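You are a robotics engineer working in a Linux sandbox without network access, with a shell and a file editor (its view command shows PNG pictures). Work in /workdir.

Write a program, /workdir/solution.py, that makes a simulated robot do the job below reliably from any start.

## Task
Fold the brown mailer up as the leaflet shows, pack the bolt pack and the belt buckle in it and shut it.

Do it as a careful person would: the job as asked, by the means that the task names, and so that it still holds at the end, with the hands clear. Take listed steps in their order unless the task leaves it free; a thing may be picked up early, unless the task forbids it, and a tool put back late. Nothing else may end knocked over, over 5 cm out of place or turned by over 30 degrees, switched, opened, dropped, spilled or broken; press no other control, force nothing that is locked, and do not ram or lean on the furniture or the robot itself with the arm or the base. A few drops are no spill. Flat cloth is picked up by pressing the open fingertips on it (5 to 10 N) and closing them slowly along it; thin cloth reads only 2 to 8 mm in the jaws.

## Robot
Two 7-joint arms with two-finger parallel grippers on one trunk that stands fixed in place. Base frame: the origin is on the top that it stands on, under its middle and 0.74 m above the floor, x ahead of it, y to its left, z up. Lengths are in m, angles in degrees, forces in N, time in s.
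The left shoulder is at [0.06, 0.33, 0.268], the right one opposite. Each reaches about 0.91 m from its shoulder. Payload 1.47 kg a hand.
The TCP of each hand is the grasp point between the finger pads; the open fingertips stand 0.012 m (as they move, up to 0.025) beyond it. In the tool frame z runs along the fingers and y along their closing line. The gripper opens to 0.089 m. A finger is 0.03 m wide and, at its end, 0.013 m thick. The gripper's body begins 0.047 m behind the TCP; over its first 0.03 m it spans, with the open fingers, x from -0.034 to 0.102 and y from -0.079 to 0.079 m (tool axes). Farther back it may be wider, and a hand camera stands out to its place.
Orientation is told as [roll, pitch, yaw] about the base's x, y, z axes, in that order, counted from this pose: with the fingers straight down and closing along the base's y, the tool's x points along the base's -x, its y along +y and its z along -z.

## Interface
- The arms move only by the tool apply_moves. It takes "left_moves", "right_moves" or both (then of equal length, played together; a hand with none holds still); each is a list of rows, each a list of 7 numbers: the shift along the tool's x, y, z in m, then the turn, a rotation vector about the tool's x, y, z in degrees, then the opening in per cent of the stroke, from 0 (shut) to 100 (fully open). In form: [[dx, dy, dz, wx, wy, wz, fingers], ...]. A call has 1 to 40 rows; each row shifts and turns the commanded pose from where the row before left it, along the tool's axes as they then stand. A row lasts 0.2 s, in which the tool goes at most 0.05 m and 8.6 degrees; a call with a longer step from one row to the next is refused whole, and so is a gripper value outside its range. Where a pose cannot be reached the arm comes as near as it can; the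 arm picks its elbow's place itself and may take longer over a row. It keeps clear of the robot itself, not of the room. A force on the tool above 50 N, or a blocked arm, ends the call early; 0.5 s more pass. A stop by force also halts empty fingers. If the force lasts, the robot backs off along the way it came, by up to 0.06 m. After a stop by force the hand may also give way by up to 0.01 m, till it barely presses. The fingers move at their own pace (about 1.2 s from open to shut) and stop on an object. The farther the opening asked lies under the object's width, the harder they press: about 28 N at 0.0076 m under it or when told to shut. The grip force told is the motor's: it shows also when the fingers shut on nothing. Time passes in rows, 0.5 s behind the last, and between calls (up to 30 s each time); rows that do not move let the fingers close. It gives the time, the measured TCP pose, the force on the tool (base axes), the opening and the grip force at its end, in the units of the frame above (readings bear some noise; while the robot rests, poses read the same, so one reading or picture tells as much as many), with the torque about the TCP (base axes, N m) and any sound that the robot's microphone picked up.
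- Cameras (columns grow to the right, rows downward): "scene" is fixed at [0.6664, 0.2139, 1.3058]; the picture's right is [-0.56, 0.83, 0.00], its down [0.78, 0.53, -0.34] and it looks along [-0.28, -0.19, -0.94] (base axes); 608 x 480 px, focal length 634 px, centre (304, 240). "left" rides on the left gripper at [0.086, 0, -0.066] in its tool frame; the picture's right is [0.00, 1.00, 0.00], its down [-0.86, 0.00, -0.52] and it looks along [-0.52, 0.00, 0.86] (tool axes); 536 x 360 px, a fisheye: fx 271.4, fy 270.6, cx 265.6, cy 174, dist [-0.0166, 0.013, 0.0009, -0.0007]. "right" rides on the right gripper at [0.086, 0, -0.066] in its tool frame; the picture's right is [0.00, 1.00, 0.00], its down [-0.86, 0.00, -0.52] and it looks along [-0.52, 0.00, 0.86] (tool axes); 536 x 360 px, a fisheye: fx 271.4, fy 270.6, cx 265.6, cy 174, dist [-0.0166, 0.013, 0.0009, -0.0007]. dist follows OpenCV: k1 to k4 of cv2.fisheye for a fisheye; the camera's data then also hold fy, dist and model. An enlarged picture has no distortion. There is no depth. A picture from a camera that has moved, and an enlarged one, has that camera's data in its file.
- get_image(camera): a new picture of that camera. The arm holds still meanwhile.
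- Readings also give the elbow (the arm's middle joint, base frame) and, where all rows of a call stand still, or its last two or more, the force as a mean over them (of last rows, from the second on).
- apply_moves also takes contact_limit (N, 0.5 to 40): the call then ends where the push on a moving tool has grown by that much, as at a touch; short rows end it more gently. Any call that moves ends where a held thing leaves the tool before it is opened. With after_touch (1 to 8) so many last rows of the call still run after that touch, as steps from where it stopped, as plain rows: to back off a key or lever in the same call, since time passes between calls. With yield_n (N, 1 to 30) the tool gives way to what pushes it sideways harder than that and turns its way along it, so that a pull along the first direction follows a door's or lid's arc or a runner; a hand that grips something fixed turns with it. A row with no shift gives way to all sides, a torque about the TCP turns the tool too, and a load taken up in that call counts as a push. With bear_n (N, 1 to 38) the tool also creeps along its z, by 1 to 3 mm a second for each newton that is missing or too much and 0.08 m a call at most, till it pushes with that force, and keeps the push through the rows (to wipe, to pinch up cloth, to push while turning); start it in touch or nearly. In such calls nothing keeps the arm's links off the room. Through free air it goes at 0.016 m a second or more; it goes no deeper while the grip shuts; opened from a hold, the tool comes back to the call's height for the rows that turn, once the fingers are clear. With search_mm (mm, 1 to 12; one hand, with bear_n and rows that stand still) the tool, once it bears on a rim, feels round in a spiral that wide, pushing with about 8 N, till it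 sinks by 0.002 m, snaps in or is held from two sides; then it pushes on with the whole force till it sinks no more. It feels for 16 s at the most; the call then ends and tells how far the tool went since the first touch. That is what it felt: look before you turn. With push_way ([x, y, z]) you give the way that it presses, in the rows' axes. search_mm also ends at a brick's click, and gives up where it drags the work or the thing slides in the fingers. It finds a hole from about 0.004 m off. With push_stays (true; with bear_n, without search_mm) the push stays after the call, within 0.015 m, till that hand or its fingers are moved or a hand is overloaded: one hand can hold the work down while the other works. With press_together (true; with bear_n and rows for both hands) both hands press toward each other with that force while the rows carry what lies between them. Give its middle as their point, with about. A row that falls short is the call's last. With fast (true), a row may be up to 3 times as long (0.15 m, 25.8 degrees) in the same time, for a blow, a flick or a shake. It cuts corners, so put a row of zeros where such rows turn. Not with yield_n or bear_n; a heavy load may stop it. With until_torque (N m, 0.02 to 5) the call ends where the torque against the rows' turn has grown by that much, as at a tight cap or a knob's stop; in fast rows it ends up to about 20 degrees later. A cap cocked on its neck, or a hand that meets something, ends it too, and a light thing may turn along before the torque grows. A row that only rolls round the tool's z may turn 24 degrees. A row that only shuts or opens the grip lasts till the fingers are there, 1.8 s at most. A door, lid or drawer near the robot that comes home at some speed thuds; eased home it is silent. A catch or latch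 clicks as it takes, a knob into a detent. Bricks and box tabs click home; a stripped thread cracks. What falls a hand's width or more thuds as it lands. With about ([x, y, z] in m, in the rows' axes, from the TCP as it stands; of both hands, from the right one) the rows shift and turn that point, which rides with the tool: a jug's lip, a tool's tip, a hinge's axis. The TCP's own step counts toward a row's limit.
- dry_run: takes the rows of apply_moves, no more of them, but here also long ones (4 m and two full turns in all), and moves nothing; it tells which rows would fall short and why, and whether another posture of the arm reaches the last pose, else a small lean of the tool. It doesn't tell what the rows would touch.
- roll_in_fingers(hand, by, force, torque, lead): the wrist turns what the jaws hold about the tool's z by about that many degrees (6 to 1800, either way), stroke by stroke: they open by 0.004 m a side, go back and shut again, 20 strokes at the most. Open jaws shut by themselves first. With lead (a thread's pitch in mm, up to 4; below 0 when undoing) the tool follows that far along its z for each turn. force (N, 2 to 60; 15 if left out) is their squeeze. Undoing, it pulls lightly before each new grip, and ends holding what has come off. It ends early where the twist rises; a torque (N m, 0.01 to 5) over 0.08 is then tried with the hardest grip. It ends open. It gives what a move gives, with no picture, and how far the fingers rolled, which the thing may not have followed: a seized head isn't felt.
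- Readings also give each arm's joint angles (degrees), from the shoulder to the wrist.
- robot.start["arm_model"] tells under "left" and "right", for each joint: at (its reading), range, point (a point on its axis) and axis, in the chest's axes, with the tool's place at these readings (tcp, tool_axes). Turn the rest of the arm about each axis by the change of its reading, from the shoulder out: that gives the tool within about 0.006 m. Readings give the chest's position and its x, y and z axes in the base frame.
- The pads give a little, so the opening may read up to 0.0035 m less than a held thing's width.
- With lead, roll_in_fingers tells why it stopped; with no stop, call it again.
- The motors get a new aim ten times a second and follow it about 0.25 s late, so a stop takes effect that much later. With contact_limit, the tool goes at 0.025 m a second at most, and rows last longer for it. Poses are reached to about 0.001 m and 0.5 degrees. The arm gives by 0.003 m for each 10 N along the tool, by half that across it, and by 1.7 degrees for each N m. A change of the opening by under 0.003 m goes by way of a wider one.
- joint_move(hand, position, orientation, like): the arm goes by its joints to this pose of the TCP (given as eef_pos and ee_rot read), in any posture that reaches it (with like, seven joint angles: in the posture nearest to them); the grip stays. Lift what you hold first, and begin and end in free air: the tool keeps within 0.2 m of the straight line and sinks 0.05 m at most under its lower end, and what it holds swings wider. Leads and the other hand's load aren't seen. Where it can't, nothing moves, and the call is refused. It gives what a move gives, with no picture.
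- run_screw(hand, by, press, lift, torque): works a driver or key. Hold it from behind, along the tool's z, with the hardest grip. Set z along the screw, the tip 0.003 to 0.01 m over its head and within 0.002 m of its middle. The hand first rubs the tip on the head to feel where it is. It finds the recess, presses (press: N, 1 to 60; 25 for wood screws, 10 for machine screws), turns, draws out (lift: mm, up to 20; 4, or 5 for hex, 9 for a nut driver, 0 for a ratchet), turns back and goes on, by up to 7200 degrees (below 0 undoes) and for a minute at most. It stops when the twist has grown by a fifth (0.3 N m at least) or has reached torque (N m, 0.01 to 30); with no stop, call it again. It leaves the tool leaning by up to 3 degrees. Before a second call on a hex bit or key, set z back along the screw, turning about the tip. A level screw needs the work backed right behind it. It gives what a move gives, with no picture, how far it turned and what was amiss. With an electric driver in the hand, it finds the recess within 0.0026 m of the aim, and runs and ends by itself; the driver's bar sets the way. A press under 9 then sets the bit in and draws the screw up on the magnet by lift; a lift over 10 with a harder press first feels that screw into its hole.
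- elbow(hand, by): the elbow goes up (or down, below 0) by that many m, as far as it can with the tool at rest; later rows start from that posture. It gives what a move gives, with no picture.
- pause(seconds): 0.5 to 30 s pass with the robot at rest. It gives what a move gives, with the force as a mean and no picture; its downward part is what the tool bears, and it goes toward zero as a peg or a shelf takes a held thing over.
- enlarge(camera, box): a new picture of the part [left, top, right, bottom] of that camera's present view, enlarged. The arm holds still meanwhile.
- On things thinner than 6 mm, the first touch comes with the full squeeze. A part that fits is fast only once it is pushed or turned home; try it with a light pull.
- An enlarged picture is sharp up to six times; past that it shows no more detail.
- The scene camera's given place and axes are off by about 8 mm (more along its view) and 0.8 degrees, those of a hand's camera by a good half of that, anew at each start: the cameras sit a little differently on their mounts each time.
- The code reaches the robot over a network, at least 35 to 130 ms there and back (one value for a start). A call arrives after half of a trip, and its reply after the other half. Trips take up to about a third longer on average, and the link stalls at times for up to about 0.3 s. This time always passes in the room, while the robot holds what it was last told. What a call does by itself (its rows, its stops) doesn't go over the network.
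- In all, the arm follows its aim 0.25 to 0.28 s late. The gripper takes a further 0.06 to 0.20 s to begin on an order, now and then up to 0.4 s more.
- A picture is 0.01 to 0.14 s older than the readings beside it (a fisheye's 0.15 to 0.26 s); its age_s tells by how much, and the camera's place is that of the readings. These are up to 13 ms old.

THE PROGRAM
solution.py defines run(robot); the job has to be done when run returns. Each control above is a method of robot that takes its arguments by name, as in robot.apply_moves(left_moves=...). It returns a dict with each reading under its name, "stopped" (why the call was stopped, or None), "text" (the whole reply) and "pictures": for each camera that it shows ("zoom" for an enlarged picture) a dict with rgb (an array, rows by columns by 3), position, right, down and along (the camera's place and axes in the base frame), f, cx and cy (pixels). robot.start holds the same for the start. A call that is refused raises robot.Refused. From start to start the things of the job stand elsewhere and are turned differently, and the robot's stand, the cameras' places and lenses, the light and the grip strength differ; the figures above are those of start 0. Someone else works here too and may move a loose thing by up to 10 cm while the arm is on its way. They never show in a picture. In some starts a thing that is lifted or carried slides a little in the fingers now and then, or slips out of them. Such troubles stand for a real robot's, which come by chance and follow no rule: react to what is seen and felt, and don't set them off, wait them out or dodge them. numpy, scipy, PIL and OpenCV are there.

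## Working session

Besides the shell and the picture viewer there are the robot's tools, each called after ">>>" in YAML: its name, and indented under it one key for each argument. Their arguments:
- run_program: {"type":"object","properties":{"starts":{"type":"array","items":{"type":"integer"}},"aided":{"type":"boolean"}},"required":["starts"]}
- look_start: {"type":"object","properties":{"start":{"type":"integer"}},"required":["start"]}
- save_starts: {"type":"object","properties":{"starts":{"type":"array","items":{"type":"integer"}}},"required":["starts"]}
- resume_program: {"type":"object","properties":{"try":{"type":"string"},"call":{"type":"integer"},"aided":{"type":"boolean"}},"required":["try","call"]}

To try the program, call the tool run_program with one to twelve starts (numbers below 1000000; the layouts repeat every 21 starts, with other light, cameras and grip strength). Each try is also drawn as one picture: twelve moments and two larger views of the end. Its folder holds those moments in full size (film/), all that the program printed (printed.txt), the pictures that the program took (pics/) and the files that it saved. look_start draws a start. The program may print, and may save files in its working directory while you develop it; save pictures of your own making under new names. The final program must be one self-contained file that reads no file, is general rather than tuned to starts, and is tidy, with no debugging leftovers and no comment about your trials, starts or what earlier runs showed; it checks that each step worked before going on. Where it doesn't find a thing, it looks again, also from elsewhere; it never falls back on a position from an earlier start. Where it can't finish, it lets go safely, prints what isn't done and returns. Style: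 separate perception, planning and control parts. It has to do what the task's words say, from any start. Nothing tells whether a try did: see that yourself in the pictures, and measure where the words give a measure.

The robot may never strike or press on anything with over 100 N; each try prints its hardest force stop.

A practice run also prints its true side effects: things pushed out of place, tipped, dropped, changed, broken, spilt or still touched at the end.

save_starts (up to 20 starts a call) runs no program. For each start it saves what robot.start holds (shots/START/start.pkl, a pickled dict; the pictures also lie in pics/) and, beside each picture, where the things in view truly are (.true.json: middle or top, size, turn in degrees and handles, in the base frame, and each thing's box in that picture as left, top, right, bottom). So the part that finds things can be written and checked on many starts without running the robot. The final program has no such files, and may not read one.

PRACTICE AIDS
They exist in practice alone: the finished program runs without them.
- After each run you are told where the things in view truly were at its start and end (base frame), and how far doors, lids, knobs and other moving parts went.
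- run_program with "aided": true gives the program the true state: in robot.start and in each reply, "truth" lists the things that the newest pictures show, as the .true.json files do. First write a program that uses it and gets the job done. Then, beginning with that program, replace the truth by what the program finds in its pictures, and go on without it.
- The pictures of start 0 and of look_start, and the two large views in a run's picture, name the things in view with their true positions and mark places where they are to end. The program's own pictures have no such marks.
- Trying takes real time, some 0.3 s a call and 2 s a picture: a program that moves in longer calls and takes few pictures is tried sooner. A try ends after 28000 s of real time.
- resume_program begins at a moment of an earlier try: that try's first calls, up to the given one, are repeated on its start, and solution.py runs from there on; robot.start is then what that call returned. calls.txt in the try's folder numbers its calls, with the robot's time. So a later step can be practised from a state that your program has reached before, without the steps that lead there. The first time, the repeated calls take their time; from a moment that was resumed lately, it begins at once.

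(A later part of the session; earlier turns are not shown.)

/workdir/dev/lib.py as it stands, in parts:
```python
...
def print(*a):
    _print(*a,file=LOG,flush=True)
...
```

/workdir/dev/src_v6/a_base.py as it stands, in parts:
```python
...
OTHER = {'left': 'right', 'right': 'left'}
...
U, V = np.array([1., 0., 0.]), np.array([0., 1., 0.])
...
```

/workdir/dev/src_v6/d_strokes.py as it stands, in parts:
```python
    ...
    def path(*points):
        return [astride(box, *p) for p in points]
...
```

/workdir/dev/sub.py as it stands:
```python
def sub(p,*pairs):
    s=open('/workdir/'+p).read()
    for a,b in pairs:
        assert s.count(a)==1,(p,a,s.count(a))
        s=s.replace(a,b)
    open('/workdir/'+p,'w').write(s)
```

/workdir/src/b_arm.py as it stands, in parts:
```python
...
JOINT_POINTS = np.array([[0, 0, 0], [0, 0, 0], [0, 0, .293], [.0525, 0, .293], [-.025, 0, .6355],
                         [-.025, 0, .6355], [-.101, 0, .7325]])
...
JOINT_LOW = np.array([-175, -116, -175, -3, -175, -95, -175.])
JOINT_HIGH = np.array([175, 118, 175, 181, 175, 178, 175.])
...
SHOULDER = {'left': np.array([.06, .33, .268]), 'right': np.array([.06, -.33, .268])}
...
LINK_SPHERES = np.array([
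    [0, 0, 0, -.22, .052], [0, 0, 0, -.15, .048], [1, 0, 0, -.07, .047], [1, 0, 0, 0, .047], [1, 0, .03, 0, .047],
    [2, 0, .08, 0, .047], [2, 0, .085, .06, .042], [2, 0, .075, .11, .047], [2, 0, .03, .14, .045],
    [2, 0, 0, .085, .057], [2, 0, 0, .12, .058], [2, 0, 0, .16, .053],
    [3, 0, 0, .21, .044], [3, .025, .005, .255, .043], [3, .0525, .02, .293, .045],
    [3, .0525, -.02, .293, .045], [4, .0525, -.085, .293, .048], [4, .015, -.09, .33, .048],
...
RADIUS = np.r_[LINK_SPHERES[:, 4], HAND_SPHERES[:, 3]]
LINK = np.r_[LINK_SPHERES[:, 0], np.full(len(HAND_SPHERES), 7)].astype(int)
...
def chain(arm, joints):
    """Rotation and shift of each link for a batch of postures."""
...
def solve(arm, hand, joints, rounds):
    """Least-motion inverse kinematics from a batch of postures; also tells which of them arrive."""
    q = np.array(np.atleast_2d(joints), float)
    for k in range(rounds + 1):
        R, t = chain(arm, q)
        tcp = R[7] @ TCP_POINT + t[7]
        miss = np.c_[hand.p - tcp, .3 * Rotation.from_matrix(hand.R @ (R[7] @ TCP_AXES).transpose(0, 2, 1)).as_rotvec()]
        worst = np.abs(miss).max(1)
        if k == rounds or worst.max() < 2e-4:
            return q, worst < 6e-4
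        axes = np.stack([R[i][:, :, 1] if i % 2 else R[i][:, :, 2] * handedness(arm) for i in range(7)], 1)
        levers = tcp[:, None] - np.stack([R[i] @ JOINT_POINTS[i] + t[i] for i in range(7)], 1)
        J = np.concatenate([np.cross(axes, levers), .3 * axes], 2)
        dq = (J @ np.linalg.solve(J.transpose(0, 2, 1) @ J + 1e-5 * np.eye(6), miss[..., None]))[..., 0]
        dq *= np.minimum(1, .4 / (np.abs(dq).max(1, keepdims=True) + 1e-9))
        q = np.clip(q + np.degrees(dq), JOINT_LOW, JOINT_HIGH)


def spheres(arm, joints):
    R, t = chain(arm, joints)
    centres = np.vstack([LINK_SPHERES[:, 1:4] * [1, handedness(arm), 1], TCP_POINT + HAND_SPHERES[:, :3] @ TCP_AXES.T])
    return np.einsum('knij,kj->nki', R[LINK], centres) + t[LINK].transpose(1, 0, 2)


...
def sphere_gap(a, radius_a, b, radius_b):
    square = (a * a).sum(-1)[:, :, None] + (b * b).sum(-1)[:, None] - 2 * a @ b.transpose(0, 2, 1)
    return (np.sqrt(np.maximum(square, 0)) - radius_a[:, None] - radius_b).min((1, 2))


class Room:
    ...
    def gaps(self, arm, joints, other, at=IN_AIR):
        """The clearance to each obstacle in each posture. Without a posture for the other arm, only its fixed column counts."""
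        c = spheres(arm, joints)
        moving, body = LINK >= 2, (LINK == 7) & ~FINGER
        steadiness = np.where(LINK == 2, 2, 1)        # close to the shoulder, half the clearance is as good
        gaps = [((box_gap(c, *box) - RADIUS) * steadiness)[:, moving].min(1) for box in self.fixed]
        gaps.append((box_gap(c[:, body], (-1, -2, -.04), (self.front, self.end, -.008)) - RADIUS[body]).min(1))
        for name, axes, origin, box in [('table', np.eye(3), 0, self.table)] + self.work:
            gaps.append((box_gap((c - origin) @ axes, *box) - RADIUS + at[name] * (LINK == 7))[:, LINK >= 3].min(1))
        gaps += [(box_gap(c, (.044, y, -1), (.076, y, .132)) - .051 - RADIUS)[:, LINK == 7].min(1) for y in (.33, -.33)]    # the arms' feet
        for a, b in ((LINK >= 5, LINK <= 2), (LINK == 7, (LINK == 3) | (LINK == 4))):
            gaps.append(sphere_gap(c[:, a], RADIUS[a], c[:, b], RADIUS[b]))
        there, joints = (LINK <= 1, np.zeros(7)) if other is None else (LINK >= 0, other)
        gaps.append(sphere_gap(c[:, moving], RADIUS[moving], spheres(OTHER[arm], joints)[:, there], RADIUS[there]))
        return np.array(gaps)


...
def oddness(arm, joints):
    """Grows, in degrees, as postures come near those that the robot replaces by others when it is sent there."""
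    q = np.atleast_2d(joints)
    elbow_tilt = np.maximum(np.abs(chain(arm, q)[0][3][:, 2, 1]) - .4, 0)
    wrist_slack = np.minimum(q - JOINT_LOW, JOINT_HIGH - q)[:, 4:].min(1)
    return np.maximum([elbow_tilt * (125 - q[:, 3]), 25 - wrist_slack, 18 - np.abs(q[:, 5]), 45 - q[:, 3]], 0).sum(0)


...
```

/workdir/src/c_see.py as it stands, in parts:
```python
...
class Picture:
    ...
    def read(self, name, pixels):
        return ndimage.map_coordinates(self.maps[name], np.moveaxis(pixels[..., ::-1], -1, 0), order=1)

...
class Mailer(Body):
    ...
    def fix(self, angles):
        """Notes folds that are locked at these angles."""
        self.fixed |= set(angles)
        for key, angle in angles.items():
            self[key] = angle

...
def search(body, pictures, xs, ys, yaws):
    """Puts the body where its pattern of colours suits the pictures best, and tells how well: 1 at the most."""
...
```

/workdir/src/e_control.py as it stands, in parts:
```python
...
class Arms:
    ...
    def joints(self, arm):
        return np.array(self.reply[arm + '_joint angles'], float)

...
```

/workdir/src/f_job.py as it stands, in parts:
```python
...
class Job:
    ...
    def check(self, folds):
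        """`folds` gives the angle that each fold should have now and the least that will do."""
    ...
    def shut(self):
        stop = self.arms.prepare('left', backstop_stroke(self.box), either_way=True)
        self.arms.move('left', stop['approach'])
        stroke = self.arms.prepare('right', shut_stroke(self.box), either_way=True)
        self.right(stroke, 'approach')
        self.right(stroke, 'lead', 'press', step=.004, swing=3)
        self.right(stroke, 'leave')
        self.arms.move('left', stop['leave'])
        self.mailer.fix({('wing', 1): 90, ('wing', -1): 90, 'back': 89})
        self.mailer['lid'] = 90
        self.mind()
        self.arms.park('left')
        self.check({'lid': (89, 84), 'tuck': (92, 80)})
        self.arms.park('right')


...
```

```bash
cd /workdir; cat > dev/t85.py <<'E'
exec(open("/workdir/dev/off.py").read())
ref=[];acc=[]
for f in sorted(glob.glob('/workdir/runs/062_*/joints.txt')):
    Ls=[l.split() for l in open(f)]; V=[({'l':'left','r':'right'}[w[1]],np.array(w[3:24],float).reshape(3,7),float(w[-1])) for w in Ls]
    for k,(arm,(a,q,b),t) in enumerate(V):
        prev=[v[2] for m,v,_ in V[:k] if m!=arm][-1:]; nxt=[v[0] for m,v,_ in V[k:] if m!=arm][:1]
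        if not prev or not nxt or np.abs(prev[0]-nxt[0]).max()>2: continue
        refused=np.abs(a-b).max()<.5 and np.abs(a-q).max()>3
        c=spheres(arm,np.linspace(a,q if refused else b,25)); o=spheres(OTHER[arm],prev[0])[0]
        d=np.linalg.norm(c[:,:,None]-o,axis=3)-RADIUS[:,None]-RADIUS; i,j,l=np.unravel_index(d.argmin(),d.shape)
        n=lambda j:'h%d'%(j-len(LINK_SPHERES)) if j>=len(LINK_SPHERES) else 'L%d.%d'%(LINK[j],j)
        (ref if refused else acc).append((round(d.min(),3),f[-13:-11],arm[0],int(t),'@%d'%i,n(j),n(l)))
seen=set()
for r in ref:
    if (r[1:4]+r[5:]) not in seen: seen.add(r[1:4]+r[5:]); print('REF',*r)
for r in sorted(acc)[:22]: print('ok',*r,end=' | ')
E
python dev/t85.py; sed -n '/STEP 15/,/STEP 16/p' runs/062_start69/log.txt | grep -v "OFF\|SWING\|fit p" | cut -c1-170
```

```text
REF 0.286 63 r 87 @9 h13 L2.5
REF 0.021 66 l 873 @0 L2.5 h8
REF 0.014 66 l 873 @19 L2.5 h7
REF 0.024 69 r 963 @24 L6.29 L2.6
REF 0.025 69 r 968 @24 L6.29 L2.6
REF 0.025 69 r 974 @24 L6.29 L2.6
REF 0.024 69 r 990 @24 h9 L2.5
REF 0.024 69 r 993 @21 h9 L2.5
REF 0.024 69 r 997 @21 h9 L2.5
REF 0.264 77 l 47 @0 L3.14 L2.7
REF 0.396 77 l 754 @24 L3.14 L6.26
ok 0.014 81 r 821 @0 L6.28 h9 | ok 0.018 81 l 724 @0 L6.29 h7 | ok 0.021 66 r 870 @24 h8 L2.5 | ok 0.022 66 r 969 @0 h8 L2.5 | ok 0.022 81 r 823 @12 L6.28 L6.26 | ok 0.023 80 l 833 @0 L5.25 h7 | ok 0.027 64 l 737 @17 h4 h9 | ok 0.027 69 r 1059 @3 L6.28 L6.26 | ok 0.028 66 r 1037 @19 h7 h12 | ok 0.028 69 r 916 @24 L6.28 L2.11 | ok 0.028 69 r 1032 @20 h7 L2.5 | ok 0.028 81 r 806 @24 h9 L1.2 | ok 0.028 81 r 825 @2 h7 L6.26 | ok 0.029 70 r 829 @24 L6.30 L2.5 | ok 0.03 64 l 787 @19 L6.28 L6.26 | ok 0.03 66 r 841 @0 h9 L2.5 | ok 0.031 66 r 823 @22 h9 L2.5 | ok 0.031 75 l 826 @12 h7 h4 | ok 0.032 69 r 887 @6 h3 L2.5 |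 ok 0.032 79 r 787 @13 h7 h9 | ok 0.033 66 r 824 @24 h13 L0.1 | ok 0.034 64 l 1080 @16 h12 h13 | STEP 15 packing the belt buckle t840 
  t842 r prepare park<find_item [ 48 -21 -36 126 -13  71  18]
  t846 l prepare pictures<find_item [   2  -39   28  146   19   94 -132]
 SEEN p41 belt buckle [  0.1178   0.2163 194.8405] 0.0 err [-3.2 -0.7 -0.2] 
  t856 l prepare park<prepare_past [-62 -27  49 126  21  74 -23]
  t872 r _predicting<go_to  F[ 0 -1  0] w0.0000 M0.260,-0.074,-58  
  t872 r prepare prepare_past<shove [ 17  44  74 128 -95  28 -94]
   STOP stopped in row 18 (right hand): the force on the tool changed by as much as was asked; the commanded pose now lies on the row's line, as far along as the tool g
  t877 r _predicting<shove  F[-1  0  1] w0.0000 M0.260,-0.074,-58  True
  t881 r _predicting<shove  F[0 0 2] w0.0000 buckle[0.2, 0.189, 0.011]y-176t0 M0.260,-0.074,-58  
  t884 r _predicting<shove  F[ 0 -1  0] w0.0000 M0.260,-0.074,-58  
  t889 r prepare park<shove [ -87   51  119  123  -43   89 -135]
  t891 r prepare pictures<find_mailer [ -75   65  112  125  -25   86 -142]
 SEEN p42 [  0.259   -0.074  -58.0773] err [-1.   0.  -0.1] fw=90/89 bw=85/85 l=-33/-33 tf=59/61 rfe=90/90 rbe=90/90 row=90/90 rwt=90/92 riw=90/88 lfe=90/? lbe=90/? low=9
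  t894 r prepare park<find_item [ -87   52  118  122  -43   89 -135]
  t896 l prepare pictures<find_item [ -6 -55  59 138  24  93  72]
 SEEN p43 belt buckle [  0.1973   0.1887 183.7458] 0.0 err [-2.7 -0.3 -0.3] 
  t910 l prepare park<prepare_past [  53   22  -61   94 -160  -76  -12]
  t918 r _predicting<go_to  F[1 0 0] w0.0740 M0.260,-0.074,-58  
  t918 r prepare prepare_past<hover [ 23  34  63 110 -35  59 -82]
  t921 r _predicting<carry  F[0 0 0] w0.0740 M0.260,-0.074,-58  
  t924 r _predicting<reach  F[-1  0  0] w0.0740 M0.260,-0.074,-58  
  t926 r _predicting<carry  F[0 0 0] w0.0459 buckle[0.2, 0.188, 0.011]y-176t0 M0.260,-0.074,-58  
   STOP stopped in row 9 (right hand): the held thing left the tool; the commanded pose is now the measured one
  t928 r _predicting<carry  F[ 0 -1  0] w0.0000 buckle[0.202, 0.172, 0.011]y172t0 M0.260,-0.074,-58  the right arm did not get through: stopped in row 9 (right hand): the
TROUBLE Trouble('the right arm did not get through: stopped in row 9 (right hand): the held thing left the tool; the commanded pose is now the measured one')
  t930 r _predicting<withdraw  F[ 0 -1  0] w0.0347 M0.260,-0.074,-58  
  t932 r _predicting<withdraw  F[0 0 0] w0.0347 M0.260,-0.074,-58  
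  t937 r prepare pictures<find_mailer [ -74   68  112  125  -28   87 -139]
 SEEN p45 [  0.2588  -0.074  -58.0524] err [-1.2 -0.  -0.1] fw=90/89 bw=85/85 l=-33/-33 tf=59/61 rfe=90/90 rbe=90/90 row=90/90 rwt=90/92 riw=90/88 lfe=90/? lbe=90/? low=9
STEP 15 packing the belt buckle t938 
  t940 r prepare park<find_item [ -85   55  119  122  -45   91 -133]
  t952 l prepare pictures<find_item [ 11 -32  49 137   8  85  91]
 SEEN p46 belt buckle [  0.1999   0.1726 172.0805] 0.0 err [-2.1  0.6  0.1] 
  t960 l prepare park<prepare_past [-45 -24  45 126  17  73  -8]
  t964 r prepare prepare_past<hover the right arm finds no way to its work
  t969 l prepare park<prepare_past [-44 -24  44 126  17  73  -8]
  t969 r prepare prepare_past<hover the right arm finds no way to its work
  t975 l prepare park<prepare_past [-44 -24  44 126  17  73  -8]
  t975 r prepare prepare_past<hover the right arm finds no way to its work
  t984 l prepare park<prepare_past [-44 -24  44 126  17  73  -8]
  t993 r prepare prepare_past<hover the right arm finds no way to its work
  t997 l prepare park<prepare_past [-44 -24  44 126  17  72  -8]
  t997 r prepare prepare_past<hover the right arm finds no way to its work
  t997 l prepare park<prepare_past the left arm finds no way to its work
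  t997 l prepare park<prepare_past the left arm finds no way to its work
  t997 l prepare park<prepare_past the left arm finds no way to its work
  t997 l prepare park<prepare_past the left arm finds no way to its work
  t1026 l prepare park<prepare_past [-54 -28  51 125  22  74 -12]
  t1034 r _predicting<go_to  F[0 0 0] w0.0740 M0.260,-0.074,-58  
  t1034 r prepare prepare_past<hover [  34   25   36  108    6   57 -108]
  t1038 r _predicting<carry  F[-1  1  0] w0.0740 M0.260,-0.074,-58  
  t1040 r _predicting<reach  F[1 0 0] w0.0740 M0.260,-0.074,-58  
  t1042 r _predicting<carry  F[0 0 1] w0.0458 buckle[0.202, 0.171, 0.011]y172t0 M0.260,-0.074,-58  
  t1046 r _predicting<carry  F[-1  0 -2] w0.0458 buckle[0.255, 0.197, 0.046]y-128t0 M0.260,-0.074,-58  
  t1048 r _predicting<carry  F[ 0  1 -2] w0.0458 buckle[0.255, 0.198, 0.013]y-128t0 M0.260,-0.074,-58  
  t1049 r _predicting<carry  F[ 1  0 -2] w0.0458 M0.260,-0.074,-58  
  t1050 r _predicting<carry  F[0 0 0] w0.0533 buckle[0.255, 0.198, 0.011]y-128t0 M0.260,-0.074,-58  
  t1052 r _predicting<carry  F[1 0 0] w0.0533 M0.260,-0.074,-58  
  t1059 r prepare park<carry [  71  -30  -53  125  -24   75 -151]
  t1061 r prepare pictures<find_mailer [ 102  -60  -68  126  -22   84 -146]
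 SEEN p48 [  0.2588  -0.074  -58.0785] err [-1.2 -0.  -0.1] fw=90/89 bw=85/85 l=-33/-33 tf=59/61 rfe=90/90 rbe=90/90 row=90/90 rwt=90/92 riw=90/88 lfe=90/? lbe=90/? low=9
  t1064 r prepare park<find_item [  88  -46  -61  124  -38   84 -139]
  t1066 l prepare pictures<find_item [ -9 -58  32 152  27  83 -29]
 SEEN p49 belt buckle [  0.253    0.1967 231.8026] 0.0 err [-2.  -1.3 -0.2] 
  t1070 l prepare park<prepare_past [-53 -27  51 125  22  74 -12]
  t1077 r _predicting<go_to  F[ 0 -1  0] w0.0744 M0.260,-0.074,-58  
  t1077 r prepare prepare_past<hover [  42   22   32  109  -14   53 -151]
  t1080 r _predicting<carry  F[0 1 0] w0.0744 M0.260,-0.074,-58  
  t1082 r _predicting<reach  F[0 0 0] w0.0744 M0.260,-0.074,-58  
  t1084 r _predicting<carry  F[-1  0  0] w0.0462 M0.260,-0.074,-58  
  t1090 r _predicting<carry  F[ 0  0 -1] w0.0462 buckle[0.242, -0.049, 0.095]y-148t0 M0.260,-0.074,-58  
   STOP stopped in row 20 (right hand): the force on the tool changed by as much as was asked; the commanded pose now lies on the row's line, as far along as the tool g
  t1095 r _predicting<carry  F[ 1  0 -1] w0.0462 pack[0.282, -0.09, 0.012]y-150t0 buckle[0.242, -0.048, 0.023]y-148t0 M0.260,-0.073,-58  True
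  t1096 r _predicting<carry  F[-1 -1  0] w0.0462 pack[0.283, -0.089, 0.011]y-151t0 buckle[0.25, -0.044, 0.023]y-149t0 M0.261,-0.071,-59  
  t1098 r _predicting<carry  F[ 0 -1  0] w0.0533 buckle[0.25, -0.044, 0.014]y-148t0 M0.261,-0.071,-59  
  t1100 r _predicting<carry  F[0 0 1] w0.0533 M0.261,-0.071,-59  
  t1104 r prepare park<carry [  72  -30  -53  125  -25   75 -151]
  t1106 r prepare pictures<find_mailer [ 102  -60  -69  126  -21   84 -146]
 SEEN p51 [  0.2605  -0.0721 -59.5238] err [-0.5 -1.1 -0.5] fw=90/89 bw=85/85 l=-33/-33 tf=59/61 rfe=90/90 rbe=90/90 row=90/90 rwt=90/92 riw=90/88 lfe=90/? lbe=90/? low=9
  t1112 r prepare pictures<find_item [ 84 -26 -24 138 -11  67  10]
 SEEN p52 belt buckle [  0.2508  -0.0444 211.9286] 0.003 err [ 0.8 -0.4 -0.1] 
STEP 16 folding the second wing t1113 
```

```bash
cd /workdir; python - <<'E'
import sys; sys.path.insert(0,'dev')
from sub import sub
sub('src/b_arm.py',
("""    elbow_tilt = np.maximum(np.abs(chain(arm, q)[0][3][:, 2, 1]) - .4, 0)
    wrist_slack = np.minimum(q - JOINT_LOW, JOINT_HIGH - q)[:, 4:].min(1)
    return np.maximum([elbow_tilt * (125 - q[:, 3]), 25 - wrist_slack, 18 - np.abs(q[:, 5]), 45 - q[:, 3]], 0).sum(0)
""","""    R, t = chain(arm, q)
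    to_wrist = R[5] @ JOINT_POINTS[5] + t[5] - SHOULDER[arm]
    to_wrist /= np.linalg.norm(to_wrist, axis=1, keepdims=True)
    elbow_drop = np.hypot(*to_wrist.T[:2]) - np.cross(to_wrist, R[3][:, :, 1])[:, 2]
    wrist_slack = np.minimum(q - JOINT_LOW, JOINT_HIGH - q)[:, 4:].min(1)
    return np.maximum([40 * (elbow_drop - .2), 25 - wrist_slack, 18 - np.abs(q[:, 5]), 45 - q[:, 3]], 0).sum(0)
"""),
("""        gaps.append(sphere_gap(c[:, moving], RADIUS[moving], spheres(OTHER[arm], joints)[:, there], RADIUS[there]))
""","""        wary = RADIUS + .012 * (LINK == 2)            # the robot itself keeps farther off the shoulders
        gaps.append(sphere_gap(c[:, moving], wary[moving], spheres(OTHER[arm], joints)[:, there], wary[there]))
"""))
sub('src/f_job.py',
("""        self.mailer.fix({('wing', 1): 90, ('wing', -1): 90, 'back': 89})
        self.mailer['lid'] = 90
""","""        self.mailer.fix({('wing', 1): 90, ('wing', -1): 90, 'front': 87, 'back': 86})
        self.mailer['lid'] = 92
"""),
("self.check({'lid': (89, 84), 'tuck': (92, 80)})","self.check({'lid': (92, 86), 'tuck': (87, 62)})"))
E
for s in 66 75 83; do echo == $s; sed -n '/STEP 6/,$p' runs/062_start$s/log.txt | grep "rwt=\|click\|STEP [6-9]" | grep -v SEEN | sed 's/_predicting<//' | cut -c1-110 | sed -n '5,24p'; done; grep -h -A4 "roll_wall.*w0.0097.*riw=1" runs/062_start{63,64,70}/log.txt | sed 's/_predicting<//' | cut -c1-110 | head -22
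```

```text
== 66
  t416 r roll_wall  F[0 0 2] w0.0345 M0.263,-0.064,-61 riw=64 row=90 rwt=88 
  t419 r roll_wall  F[ 2 -4 -6] w0.0100 M0.263,-0.065,-61 tilt2 riw=110 rwt=69 
  t421 r roll_wall  F[-1 -4 12] w0.0097 M0.262,-0.063,-61 rwt=71 
  t424 r roll_wall  F[ 0  0 -1] w0.0295 M0.263,-0.064,-61 riw=105 rwt=74 
    heard: click, click
  t427 r roll_wall  F[-9 -2 27] w0.0000 M0.264,-0.063,-61 riw=95 rwt=85 
STEP 7 laying the lid back t444 
STEP 8 turning the mailer round t475 
STEP 9 folding the second ears t511 
    heard: click, click
== 75
  t429 r roll_wall  F[0 0 2] w0.0345 M0.296,-0.067,-61 riw=61 rwt=92 
  t432 r roll_wall  F[ 0 -1 -8] w0.0093 M0.296,-0.069,-61 tilt2 rfe=90 riw=110 rwt=70 
  t437 r roll_wall  F[0 0 0] w0.0305 M0.295,-0.067,-61 riw=105 rwt=75 
    heard: click, click
  t439 r roll_wall  F[-11   0  28] w0.0000 M0.296,-0.067,-61 riw=91 rwt=89 
STEP 7 laying the lid back t454 
STEP 8 turning the mailer round t494 
  t530 r turn_round  F[-1  0  0] w0.0296 M0.278,-0.085,147 rwt=88 
STEP 9 folding the second ears t533 
    heard: click, click
== 83
  t368 r roll_wall  F[-1  2  1] w0.0343 M0.296,-0.065,-61 riw=59 row=90 rwt=93 
  t371 r roll_wall  F[ 0  0 -6] w0.0094 M0.295,-0.066,-61 tilt2 riw=111 rwt=69 
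  t373 r roll_wall  F[-5 -4 14] w0.0094 M0.296,-0.065,-60 riw=103 rwt=77 
    heard: click, click
  t379 r roll_wall  F[-10  -1  26] w0.0000 M0.296,-0.065,-60 riw=93 rwt=87 
  t383 r roll_wall  F[-8 -6 32] w0.0000 M0.297,-0.064,-60 rwt=90 
STEP 7 laying the lid back t391 
STEP 8 turning the mailer round t429 
STEP 9 folding the second ears t473 
    heard: click, click
```

```bash
cd /workdir; cat > dev/t86.py <<'E'
import glob,re,sys,numpy as np
for f in sorted(sum((glob.glob(f'/workdir/runs/{r}_*/log.txt') for r in sys.argv[1:]),[])):
    last={}; out=[]; step=-1; touched=set(); tr=[]
    for l in open(f):
        if l.startswith('STEP'): step=int(l.split()[1])
        if l.startswith('TROUBLE'): tr.append('%d:%s'%(step,l[17:62].strip()))
        for n,m in (('M',re.search(r' M(-?[\d.]+),(-?[\d.]+),(-?\d+)',l)),):
            if m:
                v=np.array(m.groups(),float); who=l.split()[2]
                if n in last and np.linalg.norm(v[:2]-last[n][:2])>.015 and not re.search('drag|take_hold|turn_round',who): out.append('%s@%d %s %s->%s'%(n,step,who[12:],last[n],v))
                last[n]=v
        m=re.search(r'SEEN p\d+ (bolt pack|belt buckle) \[ *(-?[\d.]+) +(-?[\d.]+)',l)
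        if m and m[1] not in touched:
            v=np.array(m.groups()[1:],float)
            if m[1] in last and np.linalg.norm(v-last[m[1]])>.012: out.append('%s@%d %s->%s'%(m[1],step,last[m[1]],v))
            last[m[1]]=v
            if step>1: touched.add(m[1])
    print(f[14:-8],out,tr[:3])
E
python dev/t86.py 048 054 055 062 | cut -c1-330
```

```text
048_start0 ['bolt pack@14 [ 0.2816 -0.2827]->[ 0.2563 -0.3436]'] []
048_start1 [] ["6:the tabs of the side wall have not clicked')", "6:the tabs of the side wall have not clicked')", "6:the tabs of the side wall have not clicked')"]
048_start12 [] ["10:the tabs of the side wall have not clicked')", "10:the tabs of the side wall have not clicked')", "10:the tabs of the side wall have not clicked')"]
048_start14 [] ["15:the belt buckle is no longer where it was')", "15:the belt buckle is no longer where it was')", "15:the belt buckle is no longer where it was')"]
048_start17 [] ['15:the left arm did not get through: stopped in', '15:the right arm did not get through: it fell sh']
048_start3 [] ['15:the left arm did not get through: it fell sho', '15:the left arm did not get through: it fell sho', '15:the left arm did not get through: it fell sho']
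048_start5 [] ["15:the right hand has met something in its way')"]
048_start9 [] ["10:the tabs of the side wall have not clicked')", "15:the belt buckle is no longer where it was')"]
054_start23 [] []
054_start24 [] ['2:the right arm did not get through: it fell sh', '14:the right arm did not get through: stopped in', "15:the left hand has met something in its way')"]
054_start25 [] []
054_start27 [] ["3:the back panel stands at 34 degrees')", "3:the right hand has not got the wing')", "3:the right hand has not got the wing')"]
054_start28 [] ['2:the right arm did not get through: it fell sh', '2:the right arm did not get through: it fell sh', '2:the right arm did not get through: it fell sh']
054_start29 [] ["2:the right hand has not got the front wall')", "15:the left hand has met something in its way')", "15:the left hand has met something in its way')"]
054_start31 [] []
054_start32 [] ["14:the left hand has met something in its way')"]
054_start34 [] ['15:the left arm did not get through: stopped in', "17:the tuck panel stands at 75 degrees')", "17:the tuck panel stands at 75 degrees')"]
054_start36 [] ['15:the right arm did not get through: it fell sh']
054_start37 [] ['15:the left arm did not get through: stopped in', '15:the left arm did not get through: stopped in', '15:the left arm did not get through: stopped in']
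054_start38 [] []
055_start42 ['M@4 go_to [ 2.96e-01 -4.80e-02 -6.10e+01]->[  0.125  -0.1   -24.   ]', 'bolt pack@14 [ 0.2815 -0.2829]->[ 0.2651 -0.292 ]'] ['4:the left arm was stopped on its way: stopped']
055_start43 [] []
055_start45 [] ['15:the left arm was stopped on its way: stopped']
055_start48 [] []
055_start49 [] []
055_start50 [] []
055_start54 [] ['14:the left arm did not get through: stopped in']
055_start56 [] ['1:the left arm was stopped on its way: stopped']
055_start58 [] ['15:the right arm did not get through: stopped in']
055_start60 [] []
055_start61 [] []
055_start62 [] ["1:the bolt pack is not found')", "1:the bolt pack is not found')", "1:the bolt pack is not found')"]
062_start63 [] []
062_start64 [] ["17:the tuck panel stands at 74 degrees')", "17:the tuck panel stands at 74 degrees')", "17:the tuck panel stands at 74 degrees')"]
062_start66 [] []
062_start69 [] ['15:the right arm did not get through: stopped in']
062_start70 [] ["17:the tuck panel stands at 75 degrees')", "17:the tuck panel stands at 75 degrees')", "17:the tuck panel stands at 74 degrees')"]
062_start74 [] []
062_start75 [] []
062_start77 [] []
062_start79 [] ["17:the tuck panel stands at 74 degrees')", "17:the tuck panel stands at 74 degrees')", "17:the tuck panel stands at 74 degrees')"]
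062_start80 [] ['14:the left arm did not get through: stopped in']
062_start81 [] []
062_start83 [] ['15:the left arm did not get through: stopped in']
```

```bash
cd /workdir && ls && wc -l src/*.py && cat dev/mk.sh
```

```text
dev
pics
runs
shots
solution.py
src
start0
  160 src/a_base.py
  260 src/b_arm.py
  334 src/c_see.py
  323 src/d_strokes.py
  242 src/e_control.py
  427 src/f_job.py
 1746 total
#!/bin/bash
cd /workdir; cat src/[a-f]_*.py dev/dbg.py dev/states.py dev/hook.py dev/$1.py > solution.py
```

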